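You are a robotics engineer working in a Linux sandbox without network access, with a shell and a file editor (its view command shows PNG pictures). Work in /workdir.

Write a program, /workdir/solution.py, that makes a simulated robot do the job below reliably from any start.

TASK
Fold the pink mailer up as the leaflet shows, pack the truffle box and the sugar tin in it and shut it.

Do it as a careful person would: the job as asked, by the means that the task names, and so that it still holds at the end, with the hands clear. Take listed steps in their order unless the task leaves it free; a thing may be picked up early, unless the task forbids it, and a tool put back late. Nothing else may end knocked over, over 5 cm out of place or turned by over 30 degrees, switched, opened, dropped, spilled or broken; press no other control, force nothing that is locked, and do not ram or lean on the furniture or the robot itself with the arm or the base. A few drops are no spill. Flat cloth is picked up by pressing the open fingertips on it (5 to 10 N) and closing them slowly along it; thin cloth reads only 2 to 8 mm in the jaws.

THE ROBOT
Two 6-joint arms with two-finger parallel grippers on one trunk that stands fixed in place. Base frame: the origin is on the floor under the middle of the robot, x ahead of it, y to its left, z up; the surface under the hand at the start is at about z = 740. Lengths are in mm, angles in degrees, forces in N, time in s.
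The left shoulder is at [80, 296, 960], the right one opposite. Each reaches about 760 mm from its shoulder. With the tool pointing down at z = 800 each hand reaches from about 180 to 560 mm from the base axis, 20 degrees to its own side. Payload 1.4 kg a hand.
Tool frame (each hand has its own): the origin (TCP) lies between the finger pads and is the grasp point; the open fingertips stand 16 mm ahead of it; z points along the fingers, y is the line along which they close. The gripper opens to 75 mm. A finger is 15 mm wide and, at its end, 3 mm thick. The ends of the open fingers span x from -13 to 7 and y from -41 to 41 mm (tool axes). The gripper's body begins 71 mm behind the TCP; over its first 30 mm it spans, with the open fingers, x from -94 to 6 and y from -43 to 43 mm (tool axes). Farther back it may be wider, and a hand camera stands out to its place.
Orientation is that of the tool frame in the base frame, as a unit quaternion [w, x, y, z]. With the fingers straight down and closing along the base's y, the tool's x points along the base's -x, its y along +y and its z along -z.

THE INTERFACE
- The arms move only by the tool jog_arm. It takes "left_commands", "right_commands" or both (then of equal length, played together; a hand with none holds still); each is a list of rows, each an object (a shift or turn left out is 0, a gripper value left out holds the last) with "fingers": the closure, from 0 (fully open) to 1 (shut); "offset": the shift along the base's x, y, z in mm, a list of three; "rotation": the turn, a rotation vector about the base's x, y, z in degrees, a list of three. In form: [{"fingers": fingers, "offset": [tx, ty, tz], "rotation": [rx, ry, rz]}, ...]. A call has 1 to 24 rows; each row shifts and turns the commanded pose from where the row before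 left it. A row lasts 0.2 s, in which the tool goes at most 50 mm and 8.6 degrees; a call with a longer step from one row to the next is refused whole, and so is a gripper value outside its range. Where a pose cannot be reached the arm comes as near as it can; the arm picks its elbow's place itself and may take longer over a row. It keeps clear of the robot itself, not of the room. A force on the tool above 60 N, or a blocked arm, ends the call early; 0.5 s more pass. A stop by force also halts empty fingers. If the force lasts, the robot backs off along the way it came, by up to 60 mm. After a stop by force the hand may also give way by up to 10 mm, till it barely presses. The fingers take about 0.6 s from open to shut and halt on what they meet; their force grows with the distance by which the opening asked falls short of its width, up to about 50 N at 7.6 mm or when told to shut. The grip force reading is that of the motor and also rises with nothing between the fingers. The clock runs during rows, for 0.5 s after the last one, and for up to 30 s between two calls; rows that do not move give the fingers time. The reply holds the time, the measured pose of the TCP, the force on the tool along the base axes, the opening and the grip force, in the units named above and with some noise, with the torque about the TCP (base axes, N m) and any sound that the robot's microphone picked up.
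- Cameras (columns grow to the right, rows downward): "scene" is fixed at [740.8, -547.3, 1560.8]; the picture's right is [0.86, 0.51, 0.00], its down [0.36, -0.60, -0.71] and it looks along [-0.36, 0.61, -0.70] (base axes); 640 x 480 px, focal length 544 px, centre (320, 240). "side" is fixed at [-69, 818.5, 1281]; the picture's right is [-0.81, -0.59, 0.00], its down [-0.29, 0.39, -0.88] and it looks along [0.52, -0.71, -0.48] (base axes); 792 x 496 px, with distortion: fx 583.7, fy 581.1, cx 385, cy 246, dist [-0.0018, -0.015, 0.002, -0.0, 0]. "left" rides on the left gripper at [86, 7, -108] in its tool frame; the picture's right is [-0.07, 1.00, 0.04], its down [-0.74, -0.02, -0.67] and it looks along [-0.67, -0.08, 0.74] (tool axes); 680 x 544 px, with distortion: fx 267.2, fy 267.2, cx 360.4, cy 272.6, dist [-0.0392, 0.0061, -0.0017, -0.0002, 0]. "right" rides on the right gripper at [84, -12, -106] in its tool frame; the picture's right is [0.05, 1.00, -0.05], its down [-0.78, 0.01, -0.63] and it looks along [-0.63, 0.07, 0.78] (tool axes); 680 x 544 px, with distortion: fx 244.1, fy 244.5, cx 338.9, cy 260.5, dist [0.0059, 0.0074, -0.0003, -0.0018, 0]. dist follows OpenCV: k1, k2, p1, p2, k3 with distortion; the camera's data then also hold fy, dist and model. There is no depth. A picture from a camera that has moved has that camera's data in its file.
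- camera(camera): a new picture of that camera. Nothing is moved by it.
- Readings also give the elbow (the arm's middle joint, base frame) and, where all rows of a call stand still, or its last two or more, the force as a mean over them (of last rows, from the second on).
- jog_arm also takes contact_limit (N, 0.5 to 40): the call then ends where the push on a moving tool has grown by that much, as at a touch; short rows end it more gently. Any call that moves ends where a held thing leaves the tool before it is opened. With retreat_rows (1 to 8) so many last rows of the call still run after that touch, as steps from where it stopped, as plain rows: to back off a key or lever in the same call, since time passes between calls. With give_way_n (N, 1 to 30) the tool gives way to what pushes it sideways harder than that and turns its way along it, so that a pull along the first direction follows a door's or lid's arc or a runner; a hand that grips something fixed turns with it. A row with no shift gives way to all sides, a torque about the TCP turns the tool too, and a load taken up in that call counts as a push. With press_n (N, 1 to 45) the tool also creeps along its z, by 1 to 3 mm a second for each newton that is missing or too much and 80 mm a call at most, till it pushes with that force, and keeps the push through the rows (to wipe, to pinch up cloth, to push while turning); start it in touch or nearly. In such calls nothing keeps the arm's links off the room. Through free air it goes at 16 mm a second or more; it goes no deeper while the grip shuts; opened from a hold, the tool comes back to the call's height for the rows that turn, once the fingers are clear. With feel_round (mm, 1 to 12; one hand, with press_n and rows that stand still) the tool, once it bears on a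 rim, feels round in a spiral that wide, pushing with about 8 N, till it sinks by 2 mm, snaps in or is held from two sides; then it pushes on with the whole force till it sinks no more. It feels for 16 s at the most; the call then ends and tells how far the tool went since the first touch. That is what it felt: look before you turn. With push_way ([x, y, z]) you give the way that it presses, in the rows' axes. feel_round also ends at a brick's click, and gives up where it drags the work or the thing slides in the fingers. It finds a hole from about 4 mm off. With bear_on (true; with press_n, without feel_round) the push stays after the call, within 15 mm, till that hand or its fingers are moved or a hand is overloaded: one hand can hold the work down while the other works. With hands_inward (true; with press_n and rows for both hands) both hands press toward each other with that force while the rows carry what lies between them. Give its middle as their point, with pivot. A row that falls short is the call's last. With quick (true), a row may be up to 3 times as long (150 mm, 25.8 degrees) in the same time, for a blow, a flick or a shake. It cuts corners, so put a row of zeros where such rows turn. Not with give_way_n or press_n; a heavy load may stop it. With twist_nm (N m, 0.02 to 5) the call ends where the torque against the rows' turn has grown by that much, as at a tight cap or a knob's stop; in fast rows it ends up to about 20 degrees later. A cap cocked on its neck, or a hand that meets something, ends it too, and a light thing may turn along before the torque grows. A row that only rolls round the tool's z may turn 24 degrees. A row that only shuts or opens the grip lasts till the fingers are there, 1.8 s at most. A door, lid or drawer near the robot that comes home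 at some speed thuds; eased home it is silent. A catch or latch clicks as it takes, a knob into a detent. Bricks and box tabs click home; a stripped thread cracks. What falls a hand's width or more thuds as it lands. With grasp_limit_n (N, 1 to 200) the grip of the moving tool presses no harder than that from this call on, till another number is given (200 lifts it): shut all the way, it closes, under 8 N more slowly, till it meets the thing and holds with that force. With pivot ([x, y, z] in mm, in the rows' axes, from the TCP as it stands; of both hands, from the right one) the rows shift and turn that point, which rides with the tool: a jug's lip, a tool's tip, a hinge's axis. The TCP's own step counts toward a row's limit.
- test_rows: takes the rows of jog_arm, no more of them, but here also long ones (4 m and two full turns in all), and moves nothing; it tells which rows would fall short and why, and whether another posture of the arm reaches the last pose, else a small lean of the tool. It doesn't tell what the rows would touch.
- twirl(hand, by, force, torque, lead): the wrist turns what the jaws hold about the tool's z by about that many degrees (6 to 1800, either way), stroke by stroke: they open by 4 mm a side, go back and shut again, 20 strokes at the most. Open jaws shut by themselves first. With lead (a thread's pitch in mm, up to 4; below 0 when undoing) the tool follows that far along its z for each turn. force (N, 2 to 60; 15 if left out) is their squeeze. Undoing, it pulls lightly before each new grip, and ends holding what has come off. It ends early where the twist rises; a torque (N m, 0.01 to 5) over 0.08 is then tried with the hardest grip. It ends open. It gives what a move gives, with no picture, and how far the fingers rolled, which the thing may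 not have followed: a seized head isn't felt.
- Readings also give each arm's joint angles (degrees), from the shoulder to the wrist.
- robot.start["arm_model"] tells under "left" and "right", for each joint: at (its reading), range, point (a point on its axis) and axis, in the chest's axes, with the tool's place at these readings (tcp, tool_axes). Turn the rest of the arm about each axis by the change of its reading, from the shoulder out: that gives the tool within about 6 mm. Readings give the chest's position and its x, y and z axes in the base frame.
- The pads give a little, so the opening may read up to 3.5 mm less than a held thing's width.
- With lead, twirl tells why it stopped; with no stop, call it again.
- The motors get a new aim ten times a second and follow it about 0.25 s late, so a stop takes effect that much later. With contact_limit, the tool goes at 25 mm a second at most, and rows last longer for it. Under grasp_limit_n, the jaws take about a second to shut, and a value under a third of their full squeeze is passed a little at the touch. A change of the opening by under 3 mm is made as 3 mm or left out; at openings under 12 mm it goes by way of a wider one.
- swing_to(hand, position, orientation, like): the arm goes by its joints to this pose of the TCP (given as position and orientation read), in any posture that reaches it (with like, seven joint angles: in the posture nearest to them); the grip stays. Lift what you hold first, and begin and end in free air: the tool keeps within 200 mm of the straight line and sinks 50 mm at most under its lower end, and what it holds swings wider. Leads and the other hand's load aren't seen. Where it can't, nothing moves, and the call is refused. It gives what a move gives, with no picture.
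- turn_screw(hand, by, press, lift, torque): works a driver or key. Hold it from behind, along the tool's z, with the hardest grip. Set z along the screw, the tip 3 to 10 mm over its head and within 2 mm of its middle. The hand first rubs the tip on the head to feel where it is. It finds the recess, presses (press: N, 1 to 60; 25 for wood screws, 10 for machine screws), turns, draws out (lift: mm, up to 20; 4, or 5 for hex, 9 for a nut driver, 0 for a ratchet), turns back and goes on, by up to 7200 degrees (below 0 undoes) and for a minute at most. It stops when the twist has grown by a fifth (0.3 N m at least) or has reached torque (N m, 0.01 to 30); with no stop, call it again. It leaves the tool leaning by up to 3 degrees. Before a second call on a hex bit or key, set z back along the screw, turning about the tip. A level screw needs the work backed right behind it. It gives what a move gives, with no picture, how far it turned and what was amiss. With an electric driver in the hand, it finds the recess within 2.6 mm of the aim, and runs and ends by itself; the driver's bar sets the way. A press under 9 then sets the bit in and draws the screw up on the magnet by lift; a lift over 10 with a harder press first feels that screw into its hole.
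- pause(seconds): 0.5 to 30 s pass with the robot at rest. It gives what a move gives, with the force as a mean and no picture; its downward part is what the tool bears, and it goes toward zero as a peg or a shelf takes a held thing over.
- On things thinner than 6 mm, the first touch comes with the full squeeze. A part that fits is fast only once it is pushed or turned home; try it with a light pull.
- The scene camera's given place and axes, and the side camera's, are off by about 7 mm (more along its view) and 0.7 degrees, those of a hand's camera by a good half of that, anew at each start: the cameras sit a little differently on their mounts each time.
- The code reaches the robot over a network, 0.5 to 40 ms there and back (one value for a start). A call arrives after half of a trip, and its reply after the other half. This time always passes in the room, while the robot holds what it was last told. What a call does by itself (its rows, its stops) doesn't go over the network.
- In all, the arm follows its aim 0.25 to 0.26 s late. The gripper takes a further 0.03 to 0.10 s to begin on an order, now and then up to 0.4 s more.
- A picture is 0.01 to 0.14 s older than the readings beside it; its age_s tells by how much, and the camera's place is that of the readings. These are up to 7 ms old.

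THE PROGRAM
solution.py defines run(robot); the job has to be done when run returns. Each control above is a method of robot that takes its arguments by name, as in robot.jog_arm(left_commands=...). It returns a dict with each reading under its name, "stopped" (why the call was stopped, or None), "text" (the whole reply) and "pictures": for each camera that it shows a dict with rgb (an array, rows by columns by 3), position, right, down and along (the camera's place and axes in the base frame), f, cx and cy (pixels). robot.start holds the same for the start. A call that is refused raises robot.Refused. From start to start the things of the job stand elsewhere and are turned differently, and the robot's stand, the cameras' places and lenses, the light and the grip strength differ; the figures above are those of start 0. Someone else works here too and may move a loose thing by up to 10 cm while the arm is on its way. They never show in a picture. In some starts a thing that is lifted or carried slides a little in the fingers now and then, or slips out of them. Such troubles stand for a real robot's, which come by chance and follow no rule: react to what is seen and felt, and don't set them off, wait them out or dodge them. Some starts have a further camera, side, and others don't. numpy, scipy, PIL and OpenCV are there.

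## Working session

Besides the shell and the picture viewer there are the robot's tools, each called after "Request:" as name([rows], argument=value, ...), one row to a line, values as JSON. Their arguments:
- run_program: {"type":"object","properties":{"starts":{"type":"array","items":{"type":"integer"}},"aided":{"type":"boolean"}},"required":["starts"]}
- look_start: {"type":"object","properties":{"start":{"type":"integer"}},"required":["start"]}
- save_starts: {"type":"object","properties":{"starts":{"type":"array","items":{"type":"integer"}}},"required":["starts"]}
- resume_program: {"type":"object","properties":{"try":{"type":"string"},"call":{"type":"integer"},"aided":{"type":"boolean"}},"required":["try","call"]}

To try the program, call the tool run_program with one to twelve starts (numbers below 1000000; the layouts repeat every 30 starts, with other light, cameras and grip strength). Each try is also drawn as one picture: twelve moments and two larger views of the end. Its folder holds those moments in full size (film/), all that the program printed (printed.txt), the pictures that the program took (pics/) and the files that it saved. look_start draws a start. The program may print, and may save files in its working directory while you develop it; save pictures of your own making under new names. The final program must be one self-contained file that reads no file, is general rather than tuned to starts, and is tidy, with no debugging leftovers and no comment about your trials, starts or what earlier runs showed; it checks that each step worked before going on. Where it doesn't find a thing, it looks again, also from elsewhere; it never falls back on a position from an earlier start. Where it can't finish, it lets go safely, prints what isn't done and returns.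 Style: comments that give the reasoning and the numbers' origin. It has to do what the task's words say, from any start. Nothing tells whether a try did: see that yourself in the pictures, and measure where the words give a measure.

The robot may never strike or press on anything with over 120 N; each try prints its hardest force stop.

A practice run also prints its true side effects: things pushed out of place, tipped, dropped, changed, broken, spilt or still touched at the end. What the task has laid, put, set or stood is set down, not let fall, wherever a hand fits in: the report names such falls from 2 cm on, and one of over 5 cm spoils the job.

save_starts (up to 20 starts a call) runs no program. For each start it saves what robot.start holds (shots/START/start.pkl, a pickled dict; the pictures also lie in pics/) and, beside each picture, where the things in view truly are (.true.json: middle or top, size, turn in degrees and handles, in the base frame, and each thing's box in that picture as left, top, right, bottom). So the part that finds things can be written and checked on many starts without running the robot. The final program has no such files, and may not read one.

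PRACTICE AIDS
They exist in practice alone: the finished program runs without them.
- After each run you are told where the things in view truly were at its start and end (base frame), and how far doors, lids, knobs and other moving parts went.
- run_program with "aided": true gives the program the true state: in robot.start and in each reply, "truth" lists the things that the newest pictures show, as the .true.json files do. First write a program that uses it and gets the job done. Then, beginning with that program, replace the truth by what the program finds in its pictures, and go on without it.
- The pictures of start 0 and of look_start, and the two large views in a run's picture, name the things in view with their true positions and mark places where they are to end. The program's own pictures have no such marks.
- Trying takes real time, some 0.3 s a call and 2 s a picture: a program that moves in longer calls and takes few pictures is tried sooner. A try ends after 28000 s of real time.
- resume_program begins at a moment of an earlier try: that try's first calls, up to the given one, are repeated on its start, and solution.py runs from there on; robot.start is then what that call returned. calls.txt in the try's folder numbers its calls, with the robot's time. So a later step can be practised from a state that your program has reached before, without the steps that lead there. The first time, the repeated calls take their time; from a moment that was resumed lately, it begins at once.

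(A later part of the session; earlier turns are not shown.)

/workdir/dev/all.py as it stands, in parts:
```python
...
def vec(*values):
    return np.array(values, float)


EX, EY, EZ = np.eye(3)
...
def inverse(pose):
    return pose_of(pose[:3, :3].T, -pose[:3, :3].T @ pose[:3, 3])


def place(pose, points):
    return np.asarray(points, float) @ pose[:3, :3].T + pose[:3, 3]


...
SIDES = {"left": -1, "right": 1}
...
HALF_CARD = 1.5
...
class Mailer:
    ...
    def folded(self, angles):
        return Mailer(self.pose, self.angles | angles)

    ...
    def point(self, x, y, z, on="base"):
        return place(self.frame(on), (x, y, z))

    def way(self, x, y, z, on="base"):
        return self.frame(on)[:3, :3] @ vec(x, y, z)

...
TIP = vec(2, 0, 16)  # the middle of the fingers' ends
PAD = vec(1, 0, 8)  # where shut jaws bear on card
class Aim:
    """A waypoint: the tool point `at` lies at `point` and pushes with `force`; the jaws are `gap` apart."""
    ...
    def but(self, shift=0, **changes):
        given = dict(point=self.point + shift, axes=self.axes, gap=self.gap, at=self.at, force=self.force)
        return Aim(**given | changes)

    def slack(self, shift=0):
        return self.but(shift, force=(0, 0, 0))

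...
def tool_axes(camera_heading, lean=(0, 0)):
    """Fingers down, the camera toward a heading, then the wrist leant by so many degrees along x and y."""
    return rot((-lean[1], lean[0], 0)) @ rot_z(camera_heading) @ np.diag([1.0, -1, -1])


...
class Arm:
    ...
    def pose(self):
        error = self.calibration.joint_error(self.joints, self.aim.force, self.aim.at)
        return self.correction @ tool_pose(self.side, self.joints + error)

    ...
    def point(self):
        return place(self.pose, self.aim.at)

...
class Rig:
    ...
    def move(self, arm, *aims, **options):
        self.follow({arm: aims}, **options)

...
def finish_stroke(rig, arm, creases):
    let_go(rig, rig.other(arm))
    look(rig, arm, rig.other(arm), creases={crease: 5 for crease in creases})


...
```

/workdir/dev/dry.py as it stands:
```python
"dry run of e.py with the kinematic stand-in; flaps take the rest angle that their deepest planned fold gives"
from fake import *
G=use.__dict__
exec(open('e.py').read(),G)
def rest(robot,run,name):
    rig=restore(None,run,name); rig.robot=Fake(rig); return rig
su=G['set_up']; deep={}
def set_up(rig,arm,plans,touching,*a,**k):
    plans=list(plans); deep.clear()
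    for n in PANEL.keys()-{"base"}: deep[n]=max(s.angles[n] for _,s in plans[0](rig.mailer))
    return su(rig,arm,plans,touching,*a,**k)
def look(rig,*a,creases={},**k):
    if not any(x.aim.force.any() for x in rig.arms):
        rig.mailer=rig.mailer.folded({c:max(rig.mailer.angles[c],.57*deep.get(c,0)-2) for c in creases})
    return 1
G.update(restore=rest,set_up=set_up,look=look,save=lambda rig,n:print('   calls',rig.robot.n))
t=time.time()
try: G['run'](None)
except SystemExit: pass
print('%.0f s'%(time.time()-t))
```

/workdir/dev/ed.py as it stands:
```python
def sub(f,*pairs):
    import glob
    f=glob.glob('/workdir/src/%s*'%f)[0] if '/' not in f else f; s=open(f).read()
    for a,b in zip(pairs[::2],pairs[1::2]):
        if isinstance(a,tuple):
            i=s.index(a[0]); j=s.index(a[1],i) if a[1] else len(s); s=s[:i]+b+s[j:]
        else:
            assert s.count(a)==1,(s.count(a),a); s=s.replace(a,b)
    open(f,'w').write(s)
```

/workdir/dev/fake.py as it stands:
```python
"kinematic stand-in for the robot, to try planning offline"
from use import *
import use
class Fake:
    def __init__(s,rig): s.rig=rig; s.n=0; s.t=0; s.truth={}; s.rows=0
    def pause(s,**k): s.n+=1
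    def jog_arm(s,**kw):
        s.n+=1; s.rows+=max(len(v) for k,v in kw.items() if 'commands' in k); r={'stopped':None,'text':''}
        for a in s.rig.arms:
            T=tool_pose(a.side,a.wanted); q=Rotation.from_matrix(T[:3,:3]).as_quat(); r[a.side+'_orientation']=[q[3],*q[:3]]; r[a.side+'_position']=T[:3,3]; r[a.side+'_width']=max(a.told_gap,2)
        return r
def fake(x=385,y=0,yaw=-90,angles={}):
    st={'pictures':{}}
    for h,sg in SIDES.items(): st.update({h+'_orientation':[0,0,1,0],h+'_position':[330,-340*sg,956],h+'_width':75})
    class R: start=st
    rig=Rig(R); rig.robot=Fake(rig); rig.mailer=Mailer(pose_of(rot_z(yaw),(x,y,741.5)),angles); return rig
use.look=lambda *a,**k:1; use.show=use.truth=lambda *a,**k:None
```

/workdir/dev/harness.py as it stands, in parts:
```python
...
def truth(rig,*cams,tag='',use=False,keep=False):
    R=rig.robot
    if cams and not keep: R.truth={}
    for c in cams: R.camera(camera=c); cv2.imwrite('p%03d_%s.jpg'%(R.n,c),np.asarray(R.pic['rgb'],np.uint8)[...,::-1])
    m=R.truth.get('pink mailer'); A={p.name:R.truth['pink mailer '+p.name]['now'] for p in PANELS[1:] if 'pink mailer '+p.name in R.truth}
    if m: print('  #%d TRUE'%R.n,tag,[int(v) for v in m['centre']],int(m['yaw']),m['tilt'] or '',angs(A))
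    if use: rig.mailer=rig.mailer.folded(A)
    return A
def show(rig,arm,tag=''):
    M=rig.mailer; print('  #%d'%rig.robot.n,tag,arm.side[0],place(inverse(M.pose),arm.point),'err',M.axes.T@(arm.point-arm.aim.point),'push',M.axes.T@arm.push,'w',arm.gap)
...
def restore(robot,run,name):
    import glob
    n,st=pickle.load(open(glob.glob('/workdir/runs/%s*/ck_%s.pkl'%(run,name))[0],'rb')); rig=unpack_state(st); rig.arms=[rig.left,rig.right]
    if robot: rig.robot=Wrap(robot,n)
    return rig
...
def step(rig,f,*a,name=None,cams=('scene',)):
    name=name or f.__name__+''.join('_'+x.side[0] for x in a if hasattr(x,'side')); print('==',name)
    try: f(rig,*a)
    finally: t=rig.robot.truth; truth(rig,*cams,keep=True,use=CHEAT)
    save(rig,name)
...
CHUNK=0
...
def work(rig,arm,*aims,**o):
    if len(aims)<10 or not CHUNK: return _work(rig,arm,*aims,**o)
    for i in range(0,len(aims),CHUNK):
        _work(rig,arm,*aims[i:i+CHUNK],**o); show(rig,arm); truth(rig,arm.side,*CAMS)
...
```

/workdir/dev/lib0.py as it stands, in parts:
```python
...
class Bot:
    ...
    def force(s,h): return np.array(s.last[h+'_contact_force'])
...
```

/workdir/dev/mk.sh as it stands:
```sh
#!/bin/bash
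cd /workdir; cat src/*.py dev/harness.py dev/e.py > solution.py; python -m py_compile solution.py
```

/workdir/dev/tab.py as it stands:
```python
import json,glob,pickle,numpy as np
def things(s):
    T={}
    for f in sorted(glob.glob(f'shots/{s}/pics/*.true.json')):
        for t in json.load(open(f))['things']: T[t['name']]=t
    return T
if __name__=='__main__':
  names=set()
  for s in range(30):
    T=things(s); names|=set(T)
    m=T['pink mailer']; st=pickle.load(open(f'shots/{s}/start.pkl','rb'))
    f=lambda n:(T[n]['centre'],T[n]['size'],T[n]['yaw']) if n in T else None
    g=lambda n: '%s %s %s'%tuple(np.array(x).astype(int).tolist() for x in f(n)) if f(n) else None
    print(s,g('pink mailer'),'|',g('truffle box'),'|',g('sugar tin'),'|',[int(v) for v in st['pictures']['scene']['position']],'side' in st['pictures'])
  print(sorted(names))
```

View /workdir/dev/m.png

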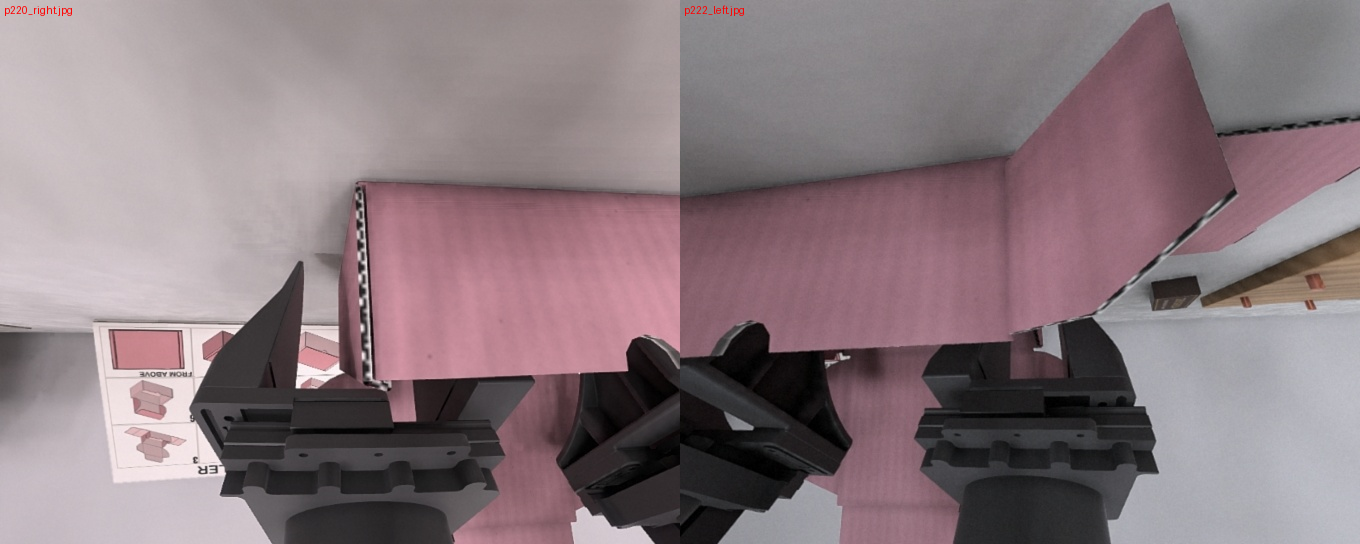

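View /workdir/runs/055_start21/film.png

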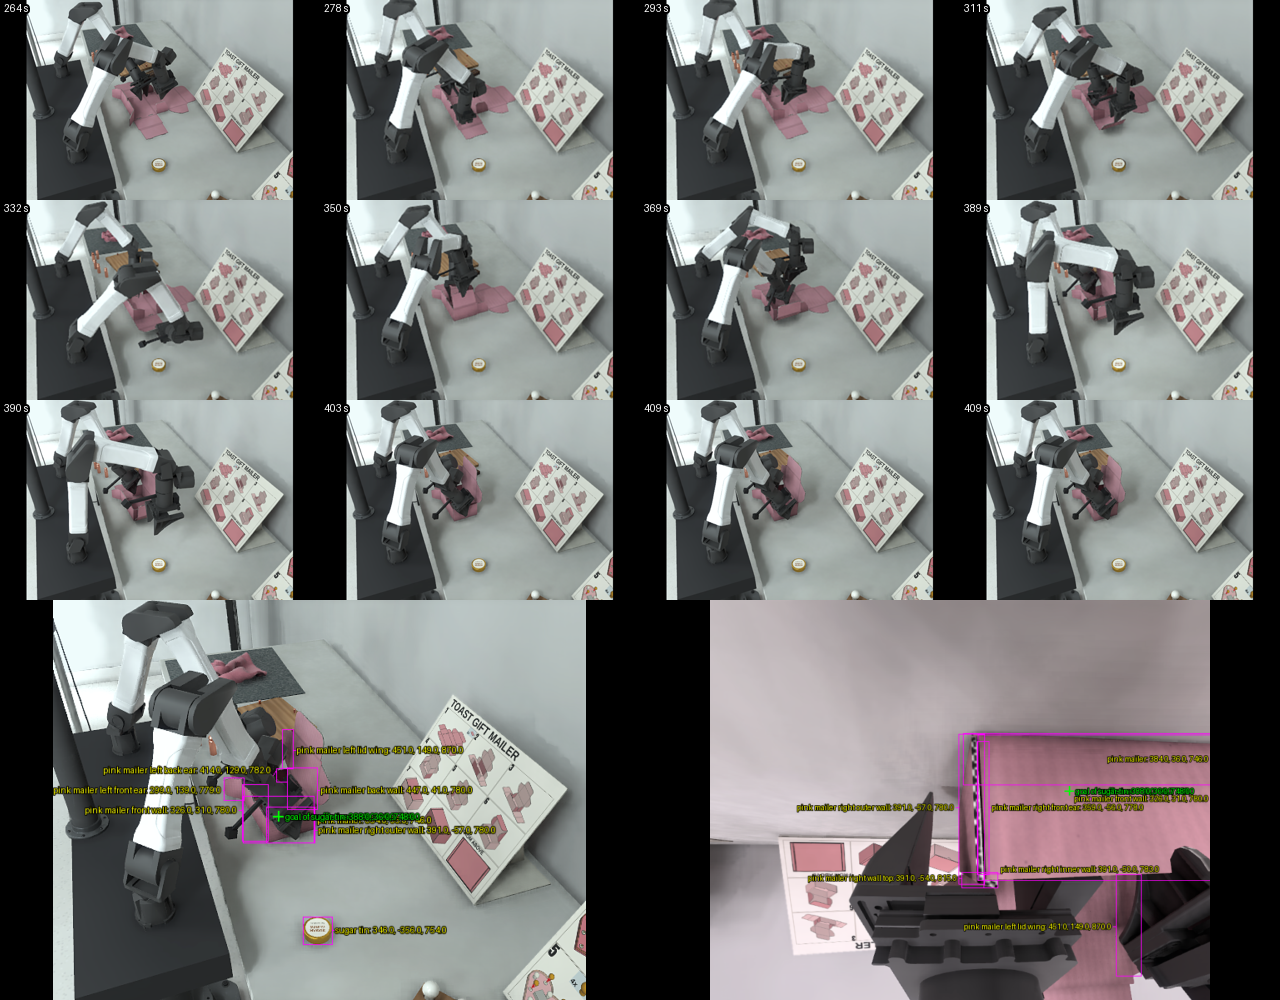

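```bash
cd /workdir/dev; cat > e.py <<'E'
CHEAT=True; VERBOSE=False
QUIET='lfe lbe rfe rbe'.split()
def back_stroke(M,last):
    def st(a,off=0,up=0):
        S=M.folded({'front wall':a})
        return Aim(S.point(30,-112,HALF_CARD+off,on='front wall')+up*EZ,M.axes@tool_axes(-90,(10,-8)),0,(7,0,16)),S
    f=M.angles['front wall']
    return [st(f,12,50),st(f,12),st(f),st(80)],st
def main(robot):
    global CHUNK
    rig=restore(robot,'052_start21','raise_side_r'); L,R=rig.arms; arm=R; M=rig.mailer
    def rep(): show(rig,R); truth(rig,'right'); print(rig.clicks or '',end='')
    def unbend(rig):
        aims=set_up(rig,R,[partial(lambda M,last:back_stroke(M,last)[0],last=70)],['front wall'])
        st=back_stroke(rig.mailer,0)[1]
        rig.move(R,*aims[:2])
        for a in (80,70,60,50,40,30):
            rig.move(R,st(a)[0],rest=8); truth(rig,'right'); rig.move(R,aims[1],rest=3); A=truth(rig,'right')
            if A is None or A['front wall']<89.3: break
        rig.move(R,aims[0]); finish_stroke(rig,R,['front wall'])
    step(rig,unbend)
    step(rig,raise_back_wall,L)
    step(rig,roll_side,R)
    b=R.aim; b=Aim(place(R.pose,TIP),R.pose[:3,:3],0)
    rig.move(R,b,rest=2); rep()
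    rig.move(R,b.but(gap=60),rest=4); rep()
    rig.move(L,L.aim.slack()); rig.move(L,L.aim.but(gap=30),rest=3); rep()
E
python dry.py; ./mk.sh
```

```text
== unbend
   {'last': 70} [-70.   0.] [ 4.6  0.7 -8.8]
   calls 8
== raise_back_wall_l
   room 5
   ('above', '5 arms link-3 link-1') [-0. 12.] [-3.   3.6 -8.8]
   {'side': 'left'} [-0. 12.] [-3.   3.6 -8.8]
   calls 22
== roll_side_r
   {'side': 'right', 'across': 20, 'slant': 42} [-89.7  19.3] [ 0.   6.2 -7.9]
   calls 25
2 s
```

Request:
resume_program(try="052_start21", call=190, aided=true)

```text
start 21: the program ran to its end; ended at 421 s after 45 calls; force stops 0; side effects: gift right inner is still touched; gift right roll is still touched; picture: runs/056_start21/film.png
truly, at the start (base frame, mm): pink mailer middle [382.0, 38.0, 747.0], turned -86.0 degrees; truffle box middle [544.0, 301.0, 755.0], turned 23.0 degrees; pink mailer inside top [386.0, 38.0, 748.0], turned -86.0 degrees; sugar tin middle [346.0, -356.0, 754.0], turned 160.0 degrees; pink mailer right front ear middle [300.0, -85.0, 747.0], turned to -0.0 degrees (shut 90.0, open 0.0); pink mailer right wall top middle [394.0, -126.0, 746.0], turned to 0.0 degrees (shut 90.0, open 0.0); pink mailer right outer wall middle [392.0, -89.0, 747.0], turned to -0.0 degrees (shut 90.0, open 0.0); pink mailer right inner wall middle [397.0, -162.0, 746.0], turned to 0.0 degrees (shut 90.0, open 0.0); copper post middle [259.0, 445.0, 776.0], turned 49.0 degrees; copper post middle [250.0, 502.0, 776.0], turned -23.0 degrees; copper post middle [292.0, 380.0, 776.0], turned -50.0 degrees; pink mailer front wall middle [290.0, 30.0, 747.0], turned to 0.0 degrees (shut 90.0, open 0.0); copper post middle [254.0, 605.0,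 776.0], turned -49.0 degrees; pink mailer right back ear middle [482.0, -71.0, 747.0], turned to -0.0 degrees (shut 90.0, open 0.0); pink mailer back wall middle [474.0, 45.0, 747.0], turned to 0.0 degrees (shut 90.0, open 0.0); napkin holder middle [477.0, 493.0, 760.0], turned -79.0 degrees
truly, at the end (base frame, mm): pink mailer middle [383.0, 36.0, 746.0], turned -85.0 degrees; truffle box middle [544.0, 301.0, 755.0], turned 23.0 degrees; pink mailer inside top [387.0, 36.0, 748.0], turned -85.0 degrees; sugar tin middle [346.0, -356.0, 754.0], turned 160.0 degrees; pink mailer right outer wall middle [391.0, -57.0, 780.0], turned to 89.6 degrees (shut 90.0, open 0.0); pink mailer right inner wall middle [389.0, -37.0, 787.0], turned to 90.9 degrees (shut 90.0, open 0.0); pink mailer left back ear middle [413.0, 129.0, 782.0], turned to 88.7 degrees (shut 90.0, open 0.0); pink mailer right front ear middle [354.0, -57.0, 782.0], turned to 89.5 degrees (shut 90.0, open 0.0); pink mailer right wall top middle [391.0, -54.0, 815.0], turned to 63.6 degrees (shut 90.0, open 0.0); pink mailer right back ear middle [428.0, -50.0, 782.0], turned to 90.6 degrees (shut 90.0, open 0.0); pink mailer left outer wall middle [372.0, 162.0, 747.0], turned to 0.0 degrees (shut 90.0, open 0.0); pink mailer left wall top middle [369.0, 199.0, 747.0], turned to 0.0 degrees (shut 90.0, open 0.0); pink mailer left front ear middle [293.0, 138.0, 776.0], turned to -42.1 degrees (shut 90.0, open 0.0); pink mailer front wall middle [320.0, 30.0, 779.0], turned to 82.8 degrees (shut 90.0, open 0.0); pink mailer back wall middle [447.0, 41.0, 780.0], turned to 81.2 degrees (shut 90.0, open 0.0); pink mailer left inner wall middle [365.0, 235.0, 747.0], turned to -0.0 degrees (shut 90.0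, open 0.0)
truly, parts that move: pink mailer right front ear turns from 90 (shut) to 0 (open) degrees: -0 at the start, -42.2 to 149.3 on the way, 89.5 at the end; pink mailer right wall top turns from 90 (shut) to 0 (open) degrees: 0 at the start, -0.1 to 76.3 on the way, 63.6 at the end; pink mailer right outer wall turns from 90 (shut) to 0 (open) degrees: -0 at the start, -0 to 90.4 on the way, 89.6 at the end; pink mailer right inner wall turns from 90 (shut) to 0 (open) degrees: 0 at the start, 0 to 109.4 on the way, 90.9 at the end; pink mailer front wall turns from 90 (shut) to 0 (open) degrees: 0 at the start, 0 to 95.9 on the way, 82.8 at the end; pink mailer right back ear turns from 90 (shut) to 0 (open) degrees: -0 at the start, -0 to 101.3 on the way, 90.6 at the end; pink mailer back wall turns from 90 (shut) to 0 (open) degrees: 0 at the start, 0 to 92.3 on the way, 81.2 at the end; pink mailer left back ear turns from 90 (shut) to 0 (open) degrees: 97.7 at the start, 88.4 to 97.7 on the way, 88.7 at the end
== unbend
   {'last': 70} [-70.   0.] [ 4.6  0.7 -8.8]
  #198 TRUE  [382, 37, 746] -85  fw=82 row=50 rwt=3 riw=30
  #200 TRUE  [382, 37, 746] -85  fw=82 row=50 rwt=3 riw=30
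  #205 TRUE  [382, 37, 747] -85  fw=82 row=50 rwt=3 riw=30
CK unbend call 205 t 369
== raise_back_wall_l
   room 3
   ('0', '3 r rfe h(90,-116)') [0. 0.] [-3.1  3.5 -8.8]
   {'side': 'left'} [0. 0.] [-3.1  3.5 -8.8]
  #219  l [-92.3  34.9  47.9] err [ -2.3 -12.3  -1.8] push [-0.4 -0.2 -8.2] w 2.6
  #220 TRUE  [382, 37, 747] -85  fw=82 bw=55 l=-1 tf=-1
  #222  l [-90.6  13.8  27.7] err [-2.  -1.2 -0.8] push [ 0.3  0.1 -8.2] w 2.6
  #223 TRUE  [382, 37, 746] -85  fw=82 bw=87 l=-1 tf=-1 row=50
CK raise_back_wall_l call 223 t 403
== roll_side_r
   {'side': 'right', 'across': 20, 'slant': 42} [-88.6  14.9] [ 0.1  6.  -8. ]
  #228 TRUE  [382, 36, 746] -85  fw=82 bw=88 row=90 rwt=69 riw=108
CK roll_side_r call 228 t 415
  #229  r [93.8  0.9  9.8] err [ 1.4 -2.8 -1.9] push [-0.   0.1  0.2] w 8.4
  #230 TRUE  [382, 36, 746] -85  fw=83 bw=88 row=90 rwt=71 riw=109
  #231  r [92.6  1.   9.8] err [ 0.2 -2.7 -1.9] push [ 0.3 -0.   0.8] w 60.0
  #232 TRUE  [382, 36, 746] -85  fw=83 bw=88 row=90 rwt=65 riw=99
  #234  r [92.5  1.2 10.3] err [ 0.1 -2.5 -1.5] push [0.3 0.  0.6] w 60.1
  #235 TRUE  [383, 36, 746] -85  fw=83 bw=81 row=90 rwt=64 riw=91
```

```bash
cd /workdir/dev
sed -i 's/for a in (80,70,60,50,40,30):/for a in (88,86.5,85):/' e.py; ./mk.sh
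```

```text
(no output)
```

Request:
resume_program(try="052_start21", call=190, aided=true)

```text
start 21: the program ran to its end; ended at 420 s after 45 calls; force stops 0; side effects: gift right inner is still touched; gift right roll is still touched; picture: runs/057_start21/film.png
truly, at the start (base frame, mm): pink mailer middle [382.0, 38.0, 747.0], turned -86.0 degrees; truffle box middle [544.0, 301.0, 755.0], turned 23.0 degrees; pink mailer inside top [386.0, 38.0, 748.0], turned -86.0 degrees; sugar tin middle [346.0, -356.0, 754.0], turned 160.0 degrees; pink mailer right front ear middle [300.0, -85.0, 747.0], turned to -0.0 degrees (shut 90.0, open 0.0); pink mailer right wall top middle [394.0, -126.0, 746.0], turned to 0.0 degrees (shut 90.0, open 0.0); pink mailer right outer wall middle [392.0, -89.0, 747.0], turned to -0.0 degrees (shut 90.0, open 0.0); pink mailer right inner wall middle [397.0, -162.0, 746.0], turned to 0.0 degrees (shut 90.0, open 0.0); copper post middle [259.0, 445.0, 776.0], turned 49.0 degrees; copper post middle [250.0, 502.0, 776.0], turned -23.0 degrees; copper post middle [292.0, 380.0, 776.0], turned -50.0 degrees; pink mailer front wall middle [290.0, 30.0, 747.0], turned to 0.0 degrees (shut 90.0, open 0.0); copper post middle [254.0, 605.0, 776.0], turned -49.0 degrees; pink mailer right back ear middle [482.0, -71.0, 747.0], turned to -0.0 degrees (shut 90.0, open 0.0); pink mailer back wall middle [474.0, 45.0, 747.0], turned to 0.0 degrees (shut 90.0, open 0.0); napkin holder middle [477.0, 493.0, 760.0], turned -79.0 degrees
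truly, at the end (base frame, mm): pink mailer middle [384.0, 36.0, 746.0], turned -86.0 degrees; truffle box middle [544.0, 301.0, 755.0], turned 23.0 degrees; pink mailer inside top [388.0, 37.0, 748.0], turned -86.0 degrees; sugar tin middle [346.0, -356.0, 754.0], turned 160.0 degrees; pink mailer right outer wall middle [391.0, -57.0, 780.0], turned to 89.5 degrees (shut 90.0, open 0.0); pink mailer right inner wall middle [389.0, -36.0, 787.0], turned to 88.4 degrees (shut 90.0, open 0.0); pink mailer left back ear middle [415.0, 129.0, 782.0], turned to 89.8 degrees (shut 90.0, open 0.0); pink mailer right front ear middle [354.0, -56.0, 781.0], turned to 89.5 degrees (shut 90.0, open 0.0); pink mailer right wall top middle [391.0, -54.0, 815.0], turned to 65.5 degrees (shut 90.0, open 0.0); pink mailer right back ear middle [428.0, -50.0, 782.0], turned to 91.1 degrees (shut 90.0, open 0.0); pink mailer left outer wall middle [375.0, 163.0, 746.0], turned to -0.0 degrees (shut 90.0, open 0.0); pink mailer left wall top middle [372.0, 200.0, 747.0], turned to 0.0 degrees (shut 90.0, open 0.0); pink mailer left front ear middle [296.0, 140.0, 776.0], turned to -42.1 degrees (shut 90.0, open 0.0); pink mailer front wall middle [321.0, 32.0, 779.0], turned to 83.5 degrees (shut 90.0, open 0.0); pink mailer back wall middle [448.0, 41.0, 780.0], turned to 81.0 degrees (shut 90.0, open 0.0); pink mailer left lid wing middle [455.0, 149.0, 870.0], turned to 0.4 degrees (shut 90.0, open 0.0)
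truly, parts that move: pink mailer right front ear turns from 90 (shut) to 0 (open) degrees: -0 at the start, -0 to 90.2 on the way, 89.5 at the end; pink mailer right wall top turns from 90 (shut) to 0 (open) degrees: 0 at the start, 0 to 82 on the way, 65.5 at the end; pink mailer right outer wall turns from 90 (shut) to 0 (open) degrees: -0 at the start, -0 to 90.4 on the way, 89.5 at the end; pink mailer right inner wall turns from 90 (shut) to 0 (open) degrees: 0 at the start, 0 to 109.4 on the way, 88.4 at the end; pink mailer front wall turns from 90 (shut) to 0 (open) degrees: 0 at the start, 0 to 91.8 on the way, 83.5 at the end; pink mailer right back ear turns from 90 (shut) to 0 (open) degrees: -0 at the start, -0 to 101.3 on the way, 91.1 at the end; pink mailer back wall turns from 90 (shut) to 0 (open) degrees: 0 at the start, 0 to 92.3 on the way, 81 at the end; pink mailer left outer wall turns from 90 (shut) to 0 (open) degrees: -0 at the start, -0 to 0.1 on the way, -0 at the end
== unbend
   {'last': 70} [-70.   0.] [ 4.6  0.7 -8.8]
  #198 TRUE  [382, 37, 746] -85  fw=87 row=50 rwt=3 riw=30
  #200 TRUE  [382, 37, 746] -85  fw=87 row=50 rwt=3 riw=30
  #205 TRUE  [382, 37, 746] -85  fw=87 row=50 rwt=3 riw=30
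CK unbend call 205 t 369
== raise_back_wall_l
   {'side': 'left'} [0. 0.] [-3.1  3.5 -8.8]
  #219  l [-91.5  37.8  47.3] err [-1.5 -9.4 -2.3] push [-0.3 -0.4 -8. ] w 2.8
  #220 TRUE  [382, 37, 746] -85  fw=83 bw=51 tf=-1
  #222  l [-90.5  15.   27. ] err [-1.8 -0.7 -0.8] push [ 0.4  0.  -8.3] w 2.6
  #223 TRUE  [382, 37, 746] -85  fw=83 bw=87 tf=-1 row=50
CK raise_back_wall_l call 223 t 403
== roll_side_r
   {'side': 'right', 'across': 20, 'slant': 42} [-88.7  15.7] [ 0.1  6.  -8. ]
  #228 TRUE  [382, 36, 746] -85  fw=84 bw=88 row=90 rwt=70 riw=104
CK roll_side_r call 228 t 415
  #229  r [91.8  1.1 10.4] err [ 1.3 -3.4 -1.6] push [-0.3  0.7 -0.8] w 8.4
  #230 TRUE  [382, 37, 746] -85  fw=84 bw=88 row=90 rwt=72 riw=108
  #231  r [90.9  1.6 10.4] err [ 0.4 -2.9 -1.6] push [0.2 0.1 0.2] w 59.8
  #232 TRUE  [382, 37, 746] -85  fw=84 bw=88 row=90 rwt=69 riw=109
  #234  r [90.6  1.6 10.8] err [ 0.1 -2.9 -1.2] push [ 0.1  0.3 -0.2] w 59.9
  #235 TRUE  [384, 36, 746] -86  fw=84 bw=81 row=90 rwt=66 riw=88
```

```bash
cd /workdir/dev
python - <<'E'
from ed import sub
sub('i_','def roll_stroke','''def plumb_stroke(mailer, side, lean):
    """Takes the front wall between the jaws for a moment, which leaves it at 88 degrees.  The side's top
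    only fits if it stands between 86 (else the ear is too high) and 90."""
    sign, state = SIDES[side], mailer.folded({"front wall": 88})
    axes = mailer.axes @ tool_axes(90 - 90 * sign, (lean * sign, -2))
    grip = Aim(state.point(55 * sign, -114, 0, on="front wall"), axes, 0, PAD)
    return [(grip.but(-40 * axes[:, 2], gap=36), mailer), (grip.but(gap=36), mailer), (grip, state)]


def plumb_front_wall(rig, arm):
    plans = (partial(plumb_stroke, side=arm.side, lean=lean) for lean in (0, 10, -10))
    start, astride, grip = set_up(rig, arm, plans, ["front wall"])
    rig.move(arm, start, astride, grip, speed=15, rest=2)
    show(rig, arm); truth(rig, arm.side)
    rig.move(arm, astride, astride, start)
    rig.mailer = rig.mailer.folded({"front wall": 88})


def roll_stroke''',
'''    work(rig, arm, *aims, speed=16)
''','''    hardest = int(np.argmin([aim.force[2] - 0.01 * k for k, aim in enumerate(aims)]))
    work(rig, arm, *aims[:hardest + 1], speed=16)
    rig.robot.pause(seconds=5)
    show(rig, arm); truth(rig, arm.side)
    work(rig, arm, *aims[hardest + 1:], speed=16)
''')
E
cat > e.py <<'E'
CHEAT=True; VERBOSE=False
QUIET='lfe lbe rfe rbe'.split()
def main(robot):
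    global CHUNK
    rig=restore(robot,'052_start21','raise_back_wall_l'); L,R=rig.arms; arm=R; M=rig.mailer
    def rep(): show(rig,R); truth(rig,'right'); print(rig.clicks or '',end='')
    step(rig,plumb_front_wall,R)
    step(rig,roll_side,R)
    b=R.aim; b=Aim(place(R.pose,TIP),R.pose[:3,:3],0)
    rig.move(R,b,rest=2); rep(); rig.robot.pause(seconds=6)
    rig.move(R,b.but(gap=60),rest=4); rep()
    rig.move(L,L.aim.slack()); rig.move(L,L.aim.but(gap=30),rest=3); rep()
E
python dry.py; ./mk.sh
```

```text
== plumb_front_wall_r
   room -21
   ('1', '-21 arms link-1 link-1; -14 arms link-1 link-1; -7 l lbe f(-21,-10)') [-88.3  12.8] [ 0.  6. -8.]
FAIL Trouble('the hands find no room') [('step', 70), ('plumb_front_wall', 1302), ('set_up', 11), ('set_up', 1019), ('choose', 969)]
0 s
```

Request:
resume_program(try="052_start21", call=208, aided=true)

```text
start 21: the program crashed; ended at 391 s after 1 calls; force stops 0; side effects: gift left back ear is still touched; picture: runs/058_start21/film.png
truly, at the start (base frame, mm): pink mailer middle [382.0, 38.0, 747.0], turned -86.0 degrees; truffle box middle [544.0, 301.0, 755.0], turned 23.0 degrees; pink mailer inside top [386.0, 38.0, 748.0], turned -86.0 degrees; sugar tin middle [346.0, -356.0, 754.0], turned 160.0 degrees; pink mailer right front ear middle [300.0, -85.0, 747.0], turned to -0.0 degrees (shut 90.0, open 0.0); pink mailer right wall top middle [394.0, -126.0, 746.0], turned to 0.0 degrees (shut 90.0, open 0.0); pink mailer right outer wall middle [392.0, -89.0, 747.0], turned to -0.0 degrees (shut 90.0, open 0.0); pink mailer right inner wall middle [397.0, -162.0, 746.0], turned to 0.0 degrees (shut 90.0, open 0.0); copper post middle [259.0, 445.0, 776.0], turned 49.0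 degrees; copper post middle [250.0, 502.0, 776.0], turned -23.0 degrees; copper post middle [292.0, 380.0, 776.0], turned -50.0 degrees; pink mailer front wall middle [290.0, 30.0, 747.0], turned to 0.0 degrees (shut 90.0, open 0.0); copper post middle [254.0, 605.0, 776.0], turned -49.0 degrees; pink mailer right back ear middle [482.0, -71.0, 747.0], turned to -0.0 degrees (shut 90.0, open 0.0); pink mailer back wall middle [474.0, 45.0, 747.0], turned to 0.0 degrees (shut 90.0, open 0.0); napkin holder middle [477.0, 493.0, 760.0], turned -79.0 degrees
truly, at the end (base frame, mm): pink mailer middle [382.0, 37.0, 746.0], turned -85.0 degrees; truffle box middle [544.0, 301.0, 755.0], turned 23.0 degrees; pink mailer inside top [386.0, 38.0, 748.0], turned -85.0 degrees; sugar tin middle [346.0, -356.0, 754.0], turned 160.0 degrees; pink mailer left back ear middle [409.0, 130.0, 780.0], turned to 89.6 degrees (shut 90.0, open 0.0); pink mailer left outer wall middle [372.0, 164.0, 747.0], turned to 0.0 degrees (shut 90.0, open 0.0); pink mailer left wall top middle [369.0, 200.0, 747.0], turned to 0.1 degrees (shut 90.0, open 0.0); pink mailer left front ear middle [298.0, 140.0, 779.0], turned to -42.2 degrees (shut 90.0, open 0.0); pink mailer back wall middle [443.0, 42.0, 780.0], turned to 87.1 degrees (shut 90.0, open 0.0); pink mailer left lid wing middle [439.0, 149.0, 871.0], turned to 0.4 degrees (shut 90.0, open 0.0); pink mailer front wall middle [325.0, 32.0, 780.0], turned to 91.8 degrees (shut 90.0, open 0.0); pink mailer left inner wall middle [365.0, 237.0, 747.0], turned to -0.0 degrees (shut 90.0, open 0.0); pink mailer lid middle [448.0, 43.0, 871.0], turned to -0.3 degrees (shut 90.0, open 0.0); pink mailer right back ear middle [424.0, -44.0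, 780.0], turned to 101.1 degrees (shut 90.0, open 0.0); pink mailer right front ear middle [358.0, -56.0, 778.0], turned to 88.1 degrees (shut 90.0, open 0.0); pink mailer right outer wall middle [392.0, -77.0, 772.0], turned to 49.8 degrees (shut 90.0, open 0.0)
truly, parts that move: pink mailer right front ear turns from 90 (shut) to 0 (open) degrees: -0 at the start, -0 to 88.1 on the way, 88.1 at the end; pink mailer right wall top turns from 90 (shut) to 0 (open) degrees: 0 at the start, 0 to 0 on the way, 0 at the end; pink mailer right outer wall turns from 90 (shut) to 0 (open) degrees: -0 at the start, -0 to 49.8 on the way, 49.8 at the end; pink mailer right inner wall turns from 90 (shut) to 0 (open) degrees: 0 at the start, 0 to 0 on the way, 0 at the end; pink mailer front wall turns from 90 (shut) to 0 (open) degrees: 0 at the start, 0 to 91.8 on the way, 91.8 at the end; pink mailer right back ear turns from 90 (shut) to 0 (open) degrees: -0 at the start, -0 to 101.1 on the way, 101.1 at the end; pink mailer back wall turns from 90 (shut) to 0 (open) degrees: 0 at the start, 0 to 87.1 on the way, 87.1 at the end; pink mailer left back ear turns from 90 (shut) to 0 (open) degrees: 89.6 at the start, 89.6 to 89.6 on the way, 89.6 at the end
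== plumb_front_wall_r
   room -21
   ('1', '-21 arms link-1 link-1; -14 arms link-1 link-1; -7 l lbe f(-21,-10)') [-88.3  12.8] [ 0.  6. -8.]
  #209 TRUE  [382, 37, 746] -85  fw=92 bw=87 row=50
FAIL Trouble('the hands find no room') [('step', 1411), ('plumb_front_wall', 1302), ('set_up', 1019), ('choose', 969)]
```

```bash
cd /workdir/dev; python - <<'E'
from ed import sub
sub('i_','for lean in (0, 10, -10))','for lean in (10, 16, 22, 30))')
E
python dry.py; ./mk.sh
```

```text
== plumb_front_wall_r
   {'side': 'right', 'lean': 22} [-88.3  12.8] [ 0.  6. -8.]
   calls 4
== roll_side_r
   {'side': 'right', 'across': 20, 'slant': 42} [-88.3  12.8] [ 0.  6. -8.]
   calls 10
1 s
```

Request:
resume_program(try="052_start21", call=208, aided=true)

```text
start 21: the program ran to its end; ended at 439 s after 24 calls; force stops 0; side effects: gift right inner is still touched; gift right roll is still touched; picture: runs/059_start21/film.png
truly, at the start (base frame, mm): pink mailer middle [382.0, 38.0, 747.0], turned -86.0 degrees; truffle box middle [544.0, 301.0, 755.0], turned 23.0 degrees; pink mailer inside top [386.0, 38.0, 748.0], turned -86.0 degrees; sugar tin middle [346.0, -356.0, 754.0], turned 160.0 degrees; pink mailer right front ear middle [300.0, -85.0, 747.0], turned to -0.0 degrees (shut 90.0, open 0.0); pink mailer right wall top middle [394.0, -126.0, 746.0], turned to 0.0 degrees (shut 90.0, open 0.0); pink mailer right outer wall middle [392.0, -89.0, 747.0], turned to -0.0 degrees (shut 90.0, open 0.0); pink mailer right inner wall middle [397.0, -162.0, 746.0], turned to 0.0 degrees (shut 90.0, open 0.0); copper post middle [259.0, 445.0, 776.0], turned 49.0 degrees; copper post middle [250.0, 502.0, 776.0], turned -23.0 degrees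; copper post middle [292.0, 380.0, 776.0], turned -50.0 degrees; pink mailer front wall middle [290.0, 30.0, 747.0], turned to 0.0 degrees (shut 90.0, open 0.0); copper post middle [254.0, 605.0, 776.0], turned -49.0 degrees; pink mailer right back ear middle [482.0, -71.0, 747.0], turned to -0.0 degrees (shut 90.0, open 0.0); pink mailer back wall middle [474.0, 45.0, 747.0], turned to 0.0 degrees (shut 90.0, open 0.0); napkin holder middle [477.0, 493.0, 760.0], turned -79.0 degrees
truly, at the end (base frame, mm): pink mailer middle [382.0, 35.0, 747.0], turned -85.0 degrees; truffle box middle [544.0, 301.0, 755.0], turned 23.0 degrees; pink mailer inside top [386.0, 35.0, 748.0], turned -85.0 degrees; sugar tin middle [346.0, -356.0, 754.0], turned 160.0 degrees; pink mailer right outer wall middle [390.0, -59.0, 780.0], turned to 88.1 degrees (shut 90.0, open 0.0); pink mailer right inner wall middle [388.0, -38.0, 788.0], turned to 89.5 degrees (shut 90.0, open 0.0); pink mailer left back ear middle [411.0, 128.0, 782.0], turned to 89.5 degrees (shut 90.0, open 0.0); pink mailer right front ear middle [356.0, -58.0, 780.0], turned to 89.4 degrees (shut 90.0, open 0.0); pink mailer right back ear middle [426.0, -52.0, 782.0], turned to 89.2 degrees (shut 90.0, open 0.0); pink mailer right wall top middle [390.0, -57.0, 815.0], turned to 62.2 degrees (shut 90.0, open 0.0); pink mailer left outer wall middle [372.0, 161.0, 747.0], turned to -0.0 degrees (shut 90.0, open 0.0); pink mailer left wall top middle [369.0, 198.0, 747.0], turned to 0.0 degrees (shut 90.0, open 0.0); pink mailer left front ear middle [296.0, 137.0, 778.0], turned to -42.1 degrees (shut 90.0, open 0.0); pink mailer front wall middle [322.0, 30.0, 780.0], turned to 88.1 degrees (shut 90.0,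 open 0.0); pink mailer back wall middle [445.0, 40.0, 780.0], turned to 83.2 degrees (shut 90.0, open 0.0); pink mailer left lid wing middle [447.0, 147.0, 871.0], turned to 0.4 degrees (shut 90.0, open 0.0)
truly, parts that move: pink mailer right front ear turns from 90 (shut) to 0 (open) degrees: -0 at the start, -0 to 90 on the way, 89.4 at the end; pink mailer right wall top turns from 90 (shut) to 0 (open) degrees: 0 at the start, 0 to 77.4 on the way, 62.2 at the end; pink mailer right outer wall turns from 90 (shut) to 0 (open) degrees: -0 at the start, -0 to 90.4 on the way, 88.1 at the end; pink mailer right inner wall turns from 90 (shut) to 0 (open) degrees: 0 at the start, 0 to 110.6 on the way, 89.5 at the end; pink mailer front wall turns from 90 (shut) to 0 (open) degrees: 0 at the start, 0 to 91.8 on the way, 88.1 at the end; pink mailer right back ear turns from 90 (shut) to 0 (open) degrees: -0 at the start, -0 to 101.1 on the way, 89.2 at the end; pink mailer back wall turns from 90 (shut) to 0 (open) degrees: 0 at the start, 0 to 87.9 on the way, 83.2 at the end; pink mailer left back ear turns from 90 (shut) to 0 (open) degrees: 89.6 at the start, 89.1 to 89.6 on the way, 89.5 at the end
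== plumb_front_wall_r
   {'side': 'right', 'lean': 22} [-88.3  12.8] [ 0.  6. -8.]
  #212  r [ 56.2 -60.9  55. ] err [1.2 0.  0.1] push [-0.3  0.  -0.2] w 2.5
  #213 TRUE  [382, 37, 746] -85  fw=88 bw=87 row=50 rwt=3 riw=30
  #215 TRUE  [382, 37, 746] -85  fw=88 bw=87 row=50 rwt=3 riw=30
CK plumb_front_wall_r call 215 t 401
== roll_side_r
   {'side': 'right', 'across': 20, 'slant': 42} [-88.3  13.2] [ 0.  6. -8.]
  #221  r [80.6  0.9 34.4] err [  5.4 -19.1 -23.5] push [ 3.7 -2.9 -2.9] w 42.2
  #222 TRUE  [381, 36, 746] -85  bw=88 row=89 rwt=77 riw=91
  #224 TRUE  [381, 36, 746] -85  fw=88 bw=88 row=90 rwt=69 riw=110
CK roll_side_r call 224 t 427
  #225  r [93.4  1.5 10.1] err [-0.1 -2.8 -1.8] push [ 0.5 -0.1  1.1] w 8.5
  #226 TRUE  [381, 36, 746] -85  fw=88 bw=88 row=90 rwt=70 riw=110
  #228  r [91.4  2.9 11.1] err [-2.1 -1.4 -0.8] push [ 0.5 -0.2  0.5] w 60.5
  #229 TRUE  [381, 36, 746] -85  fw=88 bw=88 row=88 rwt=63 riw=90
  #231  r [91.2  3.  11.3] err [-2.4 -1.3 -0.7] push [ 0.7 -0.4  0.9] w 60.5
  #232 TRUE  [382, 35, 747] -85  fw=88 bw=83 row=88 rwt=62 riw=90
```

```bash
cd /workdir/dev; cat > e.py <<'E'
CHEAT=True; VERBOSE=False
QUIET='lfe lbe rfe rbe'.split()
def main(robot):
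    global CHUNK
    rig=restore(robot,'059_start21','roll_side_r'); L,R=rig.arms; arm=R; M=rig.mailer
    def rep(): show(rig,R); truth(rig,'right'); print(rig.clicks or '',end='')
    PALM=vec(6,0,-64)
    print(place(inverse(M.pose)@R.pose,PALM), R.told_gap, R.gap)
    b=Aim(place(R.pose,PALM),M.axes@tool_axes(-90,(0,-40)),R.told_gap,PALM)
    for f,x in ((10,0),(15,0),(15,-2),(20,-2),(25,-2)):
        rig.move(R,b.but(force=M.way(x,0,-f))); rep()
    rig.robot.pause(seconds=6)
    rig.move(R,b); rig.move(R,b.but(gap=60),rest=4); rep()
    rig.move(L,L.aim.slack()); rig.move(L,L.aim.but(gap=30),rest=3); rep()
E
python dry.py; ./mk.sh
```

```text
[ 94.5 -47.6  72.9] 11.90000000000002 12.1
0 s
```

Request:
resume_program(try="059_start21", call=224, aided=true)

```text
start 21: the program ran to its end; ended at 443 s after 17 calls; force stops 0; side effects: gift right inner is still touched; picture: runs/060_start21/film.png
truly, at the start (base frame, mm): pink mailer middle [382.0, 38.0, 747.0], turned -86.0 degrees; truffle box middle [544.0, 301.0, 755.0], turned 23.0 degrees; pink mailer inside top [386.0, 38.0, 748.0], turned -86.0 degrees; sugar tin middle [346.0, -356.0, 754.0], turned 160.0 degrees; pink mailer right front ear middle [300.0, -85.0, 747.0], turned to -0.0 degrees (shut 90.0, open 0.0); pink mailer right wall top middle [394.0, -126.0, 746.0], turned to 0.0 degrees (shut 90.0, open 0.0); pink mailer right outer wall middle [392.0, -89.0, 747.0], turned to -0.0 degrees (shut 90.0, open 0.0); pink mailer right inner wall middle [397.0, -162.0, 746.0], turned to 0.0 degrees (shut 90.0, open 0.0); copper post middle [259.0, 445.0, 776.0], turned 49.0 degrees; copper post middle [250.0, 502.0, 776.0], turned -23.0 degrees; copper post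 middle [292.0, 380.0, 776.0], turned -50.0 degrees; pink mailer front wall middle [290.0, 30.0, 747.0], turned to 0.0 degrees (shut 90.0, open 0.0); copper post middle [254.0, 605.0, 776.0], turned -49.0 degrees; pink mailer right back ear middle [482.0, -71.0, 747.0], turned to -0.0 degrees (shut 90.0, open 0.0); pink mailer back wall middle [474.0, 45.0, 747.0], turned to 0.0 degrees (shut 90.0, open 0.0); napkin holder middle [477.0, 493.0, 760.0], turned -79.0 degrees
truly, at the end (base frame, mm): pink mailer middle [382.0, 32.0, 746.0], turned -86.0 degrees; truffle box middle [544.0, 301.0, 755.0], turned 23.0 degrees; pink mailer inside top [386.0, 32.0, 748.0], turned -86.0 degrees; sugar tin middle [346.0, -356.0, 754.0], turned 160.0 degrees; pink mailer right outer wall middle [390.0, -63.0, 780.0], turned to 87.6 degrees (shut 90.0, open 0.0); pink mailer right inner wall middle [388.0, -39.0, 791.0], turned to 89.1 degrees (shut 90.0, open 0.0); pink mailer left back ear middle [412.0, 124.0, 782.0], turned to 89.6 degrees (shut 90.0, open 0.0); pink mailer right front ear middle [356.0, -61.0, 780.0], turned to 89.3 degrees (shut 90.0, open 0.0); pink mailer right back ear middle [426.0, -55.0, 782.0], turned to 89.1 degrees (shut 90.0, open 0.0); pink mailer right wall top middle [390.0, -61.0, 815.0], turned to 57.4 degrees (shut 90.0, open 0.0); pink mailer left outer wall middle [373.0, 158.0, 746.0], turned to -0.0 degrees (shut 90.0, open 0.0); pink mailer left wall top middle [370.0, 195.0, 747.0], turned to 0.0 degrees (shut 90.0, open 0.0); pink mailer left front ear middle [296.0, 135.0, 778.0], turned to -42.1 degrees (shut 90.0, open 0.0); pink mailer front wall middle [323.0, 27.0, 780.0], turned to 88.1 degrees (shut 90.0, open 0.0); pink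 mailer back wall middle [445.0, 37.0, 780.0], turned to 83.3 degrees (shut 90.0, open 0.0); pink mailer left inner wall middle [367.0, 231.0, 747.0], turned to -0.0 degrees (shut 90.0, open 0.0)
truly, parts that move: pink mailer right front ear turns from 90 (shut) to 0 (open) degrees: -0 at the start, -0 to 90 on the way, 89.3 at the end; pink mailer right wall top turns from 90 (shut) to 0 (open) degrees: 0 at the start, 0 to 77.4 on the way, 57.4 at the end; pink mailer right outer wall turns from 90 (shut) to 0 (open) degrees: -0 at the start, -0 to 90.4 on the way, 87.6 at the end; pink mailer right inner wall turns from 90 (shut) to 0 (open) degrees: 0 at the start, 0 to 109.9 on the way, 89.1 at the end; pink mailer front wall turns from 90 (shut) to 0 (open) degrees: 0 at the start, 0 to 91.8 on the way, 88.1 at the end; pink mailer right back ear turns from 90 (shut) to 0 (open) degrees: -0 at the start, -0 to 101.1 on the way, 89.1 at the end; pink mailer back wall turns from 90 (shut) to 0 (open) degrees: 0 at the start, 0 to 88 on the way, 83.3 at the end; pink mailer left back ear turns from 90 (shut) to 0 (open) degrees: 89.6 at the start, 88.9 to 89.6 on the way, 89.6 at the end
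[ 94.5 -47.6  72.9] 11.90000000000002 12.1
  #225  r [ 93.7 -48.8  72.8] err [-0.8 -1.1 -0.1] push [  0.3   1.3 -11. ] w 11.9
  #226 TRUE  [381, 36, 746] -85  fw=88 bw=88 row=90 rwt=69 riw=110
  #227  r [ 93.2 -48.5  73.5] err [-1.3 -0.9  0.5] push [  0.4   0.9 -16. ] w 11.8
  #228 TRUE  [381, 36, 746] -85  fw=88 bw=88 row=90 rwt=69 riw=110
  #229  r [ 93.3 -48.4  73.3] err [-1.2 -0.8  0.4] push [ -1.3   0.5 -15.3] w 11.8
  #230 TRUE  [381, 36, 746] -85  fw=88 bw=88 row=90 rwt=69 riw=110
  #231  r [ 92.7 -48.3  73.5] err [-1.7 -0.6  0.6] push [ -1.6   0.3 -20.4] w 12.0
  #232 TRUE  [381, 36, 746] -85  fw=88 bw=88 row=90 rwt=69 riw=110
  #233  r [ 93.7 -49.1  72.9] err [-0.8 -1.4 -0. ] push [ -1.6   0.2 -25.3] w 11.9
  #234 TRUE  [381, 36, 746] -85  fw=88 bw=88 row=90 rwt=69 riw=110
  #237  r [ 90.8 -44.9  76.2] err [-3.6  2.7  3.3] push [ 0.6  0.5 -1.1] w 59.8
  #238 TRUE  [381, 36, 746] -85  fw=88 bw=88 row=88 rwt=61 riw=90
  #240  r [ 90.9 -44.9  76.2] err [-3.5  2.7  3.3] push [ 0.6  0.5 -1.1] w 59.8
  #241 TRUE  [382, 32, 746] -86  fw=88 bw=83 row=88 rwt=57 riw=89
```

```bash
cd /workdir/dev; cat rect.py; grep -n "HALF=" -A6 vis0.py | head -12; ls ../runs/052_start21/*.pkl
```

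```text
import sys; sys.path.insert(0,'dev')
from tab import *; from cam import *
ims=[]
for s,cn in [(7,'scene'),(12,'scene')]:
    T=things(s); m=T['pink mailer']; a=np.radians(m['yaw']); R=np.array([[np.cos(a),-np.sin(a),0],[np.sin(a),np.cos(a),0],[0,0,1]]); c=np.array(m['centre'])
    p=pickle.load(open(f'shots/{s}/start.pkl','rb'))['pictures'][cn]
    k=2
    X,Y=np.meshgrid(np.arange(-250*k,250*k)/k,np.arange(320*k,-150*k,-1)/k)
    P=np.stack([X,Y,0*X+1.5],-1)@R.T+c
    uv=project(p,P).astype(np.float32)
    im=cv2.remap(p['rgb'],uv[...,0],uv[...,1],cv2.INTER_CUBIC)
    ims.append(im)
cv2.imwrite('dev/rect.png',np.hstack(ims)[...,::-1])
8:HALF=[(11,-125.5),(90,-125.5),(90,-124),(121,-124),(146,-110),(146,-66),(141,-61),None,(148,-59),(163,-59),None,(167,-56),(233,-53),(233,-42),None,(236,-41),(236,-20),None,(233,-18),(233,18),None,(236,20),(236,41),None,(233,42),(233,53),(167,56),None,(163,59),(148,59),None,(146,66),(146,110),(121,124),(100,124),None,(100,134),(115,144),(130,161),(141,178),(141,213),(82,234),None,(78,243),(78,281),(72,295),(58,301),(0,301)]
9-def samples(HALF,step=4):
10-    P=[];N=[]
11-    for a,b in zip(HALF,HALF[1:]):
12-        if a is None or b is None: continue
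13-        a,b=A(*a),A(*b); L=np.linalg.norm(b-a)
14-        if L<6: continue
../runs/052_start21/ck_crease_front_ear_r.pkl
../runs/052_start21/ck_crease_side_r.pkl
../runs/052_start21/ck_raise_back_wall_l.pkl
../runs/052_start21/ck_raise_side_r.pkl
../runs/052_start21/ck_roll_side_r.pkl
../runs/052_start21/look147.pkl
../runs/052_start21/look157.pkl
../runs/052_start21/look162.pkl
../runs/052_start21/look172.pkl
../runs/052_start21/look177.pkl
../runs/052_start21/look189.pkl
../runs/052_start21/look195.pkl
../runs/052_start21/look210.pkl
```

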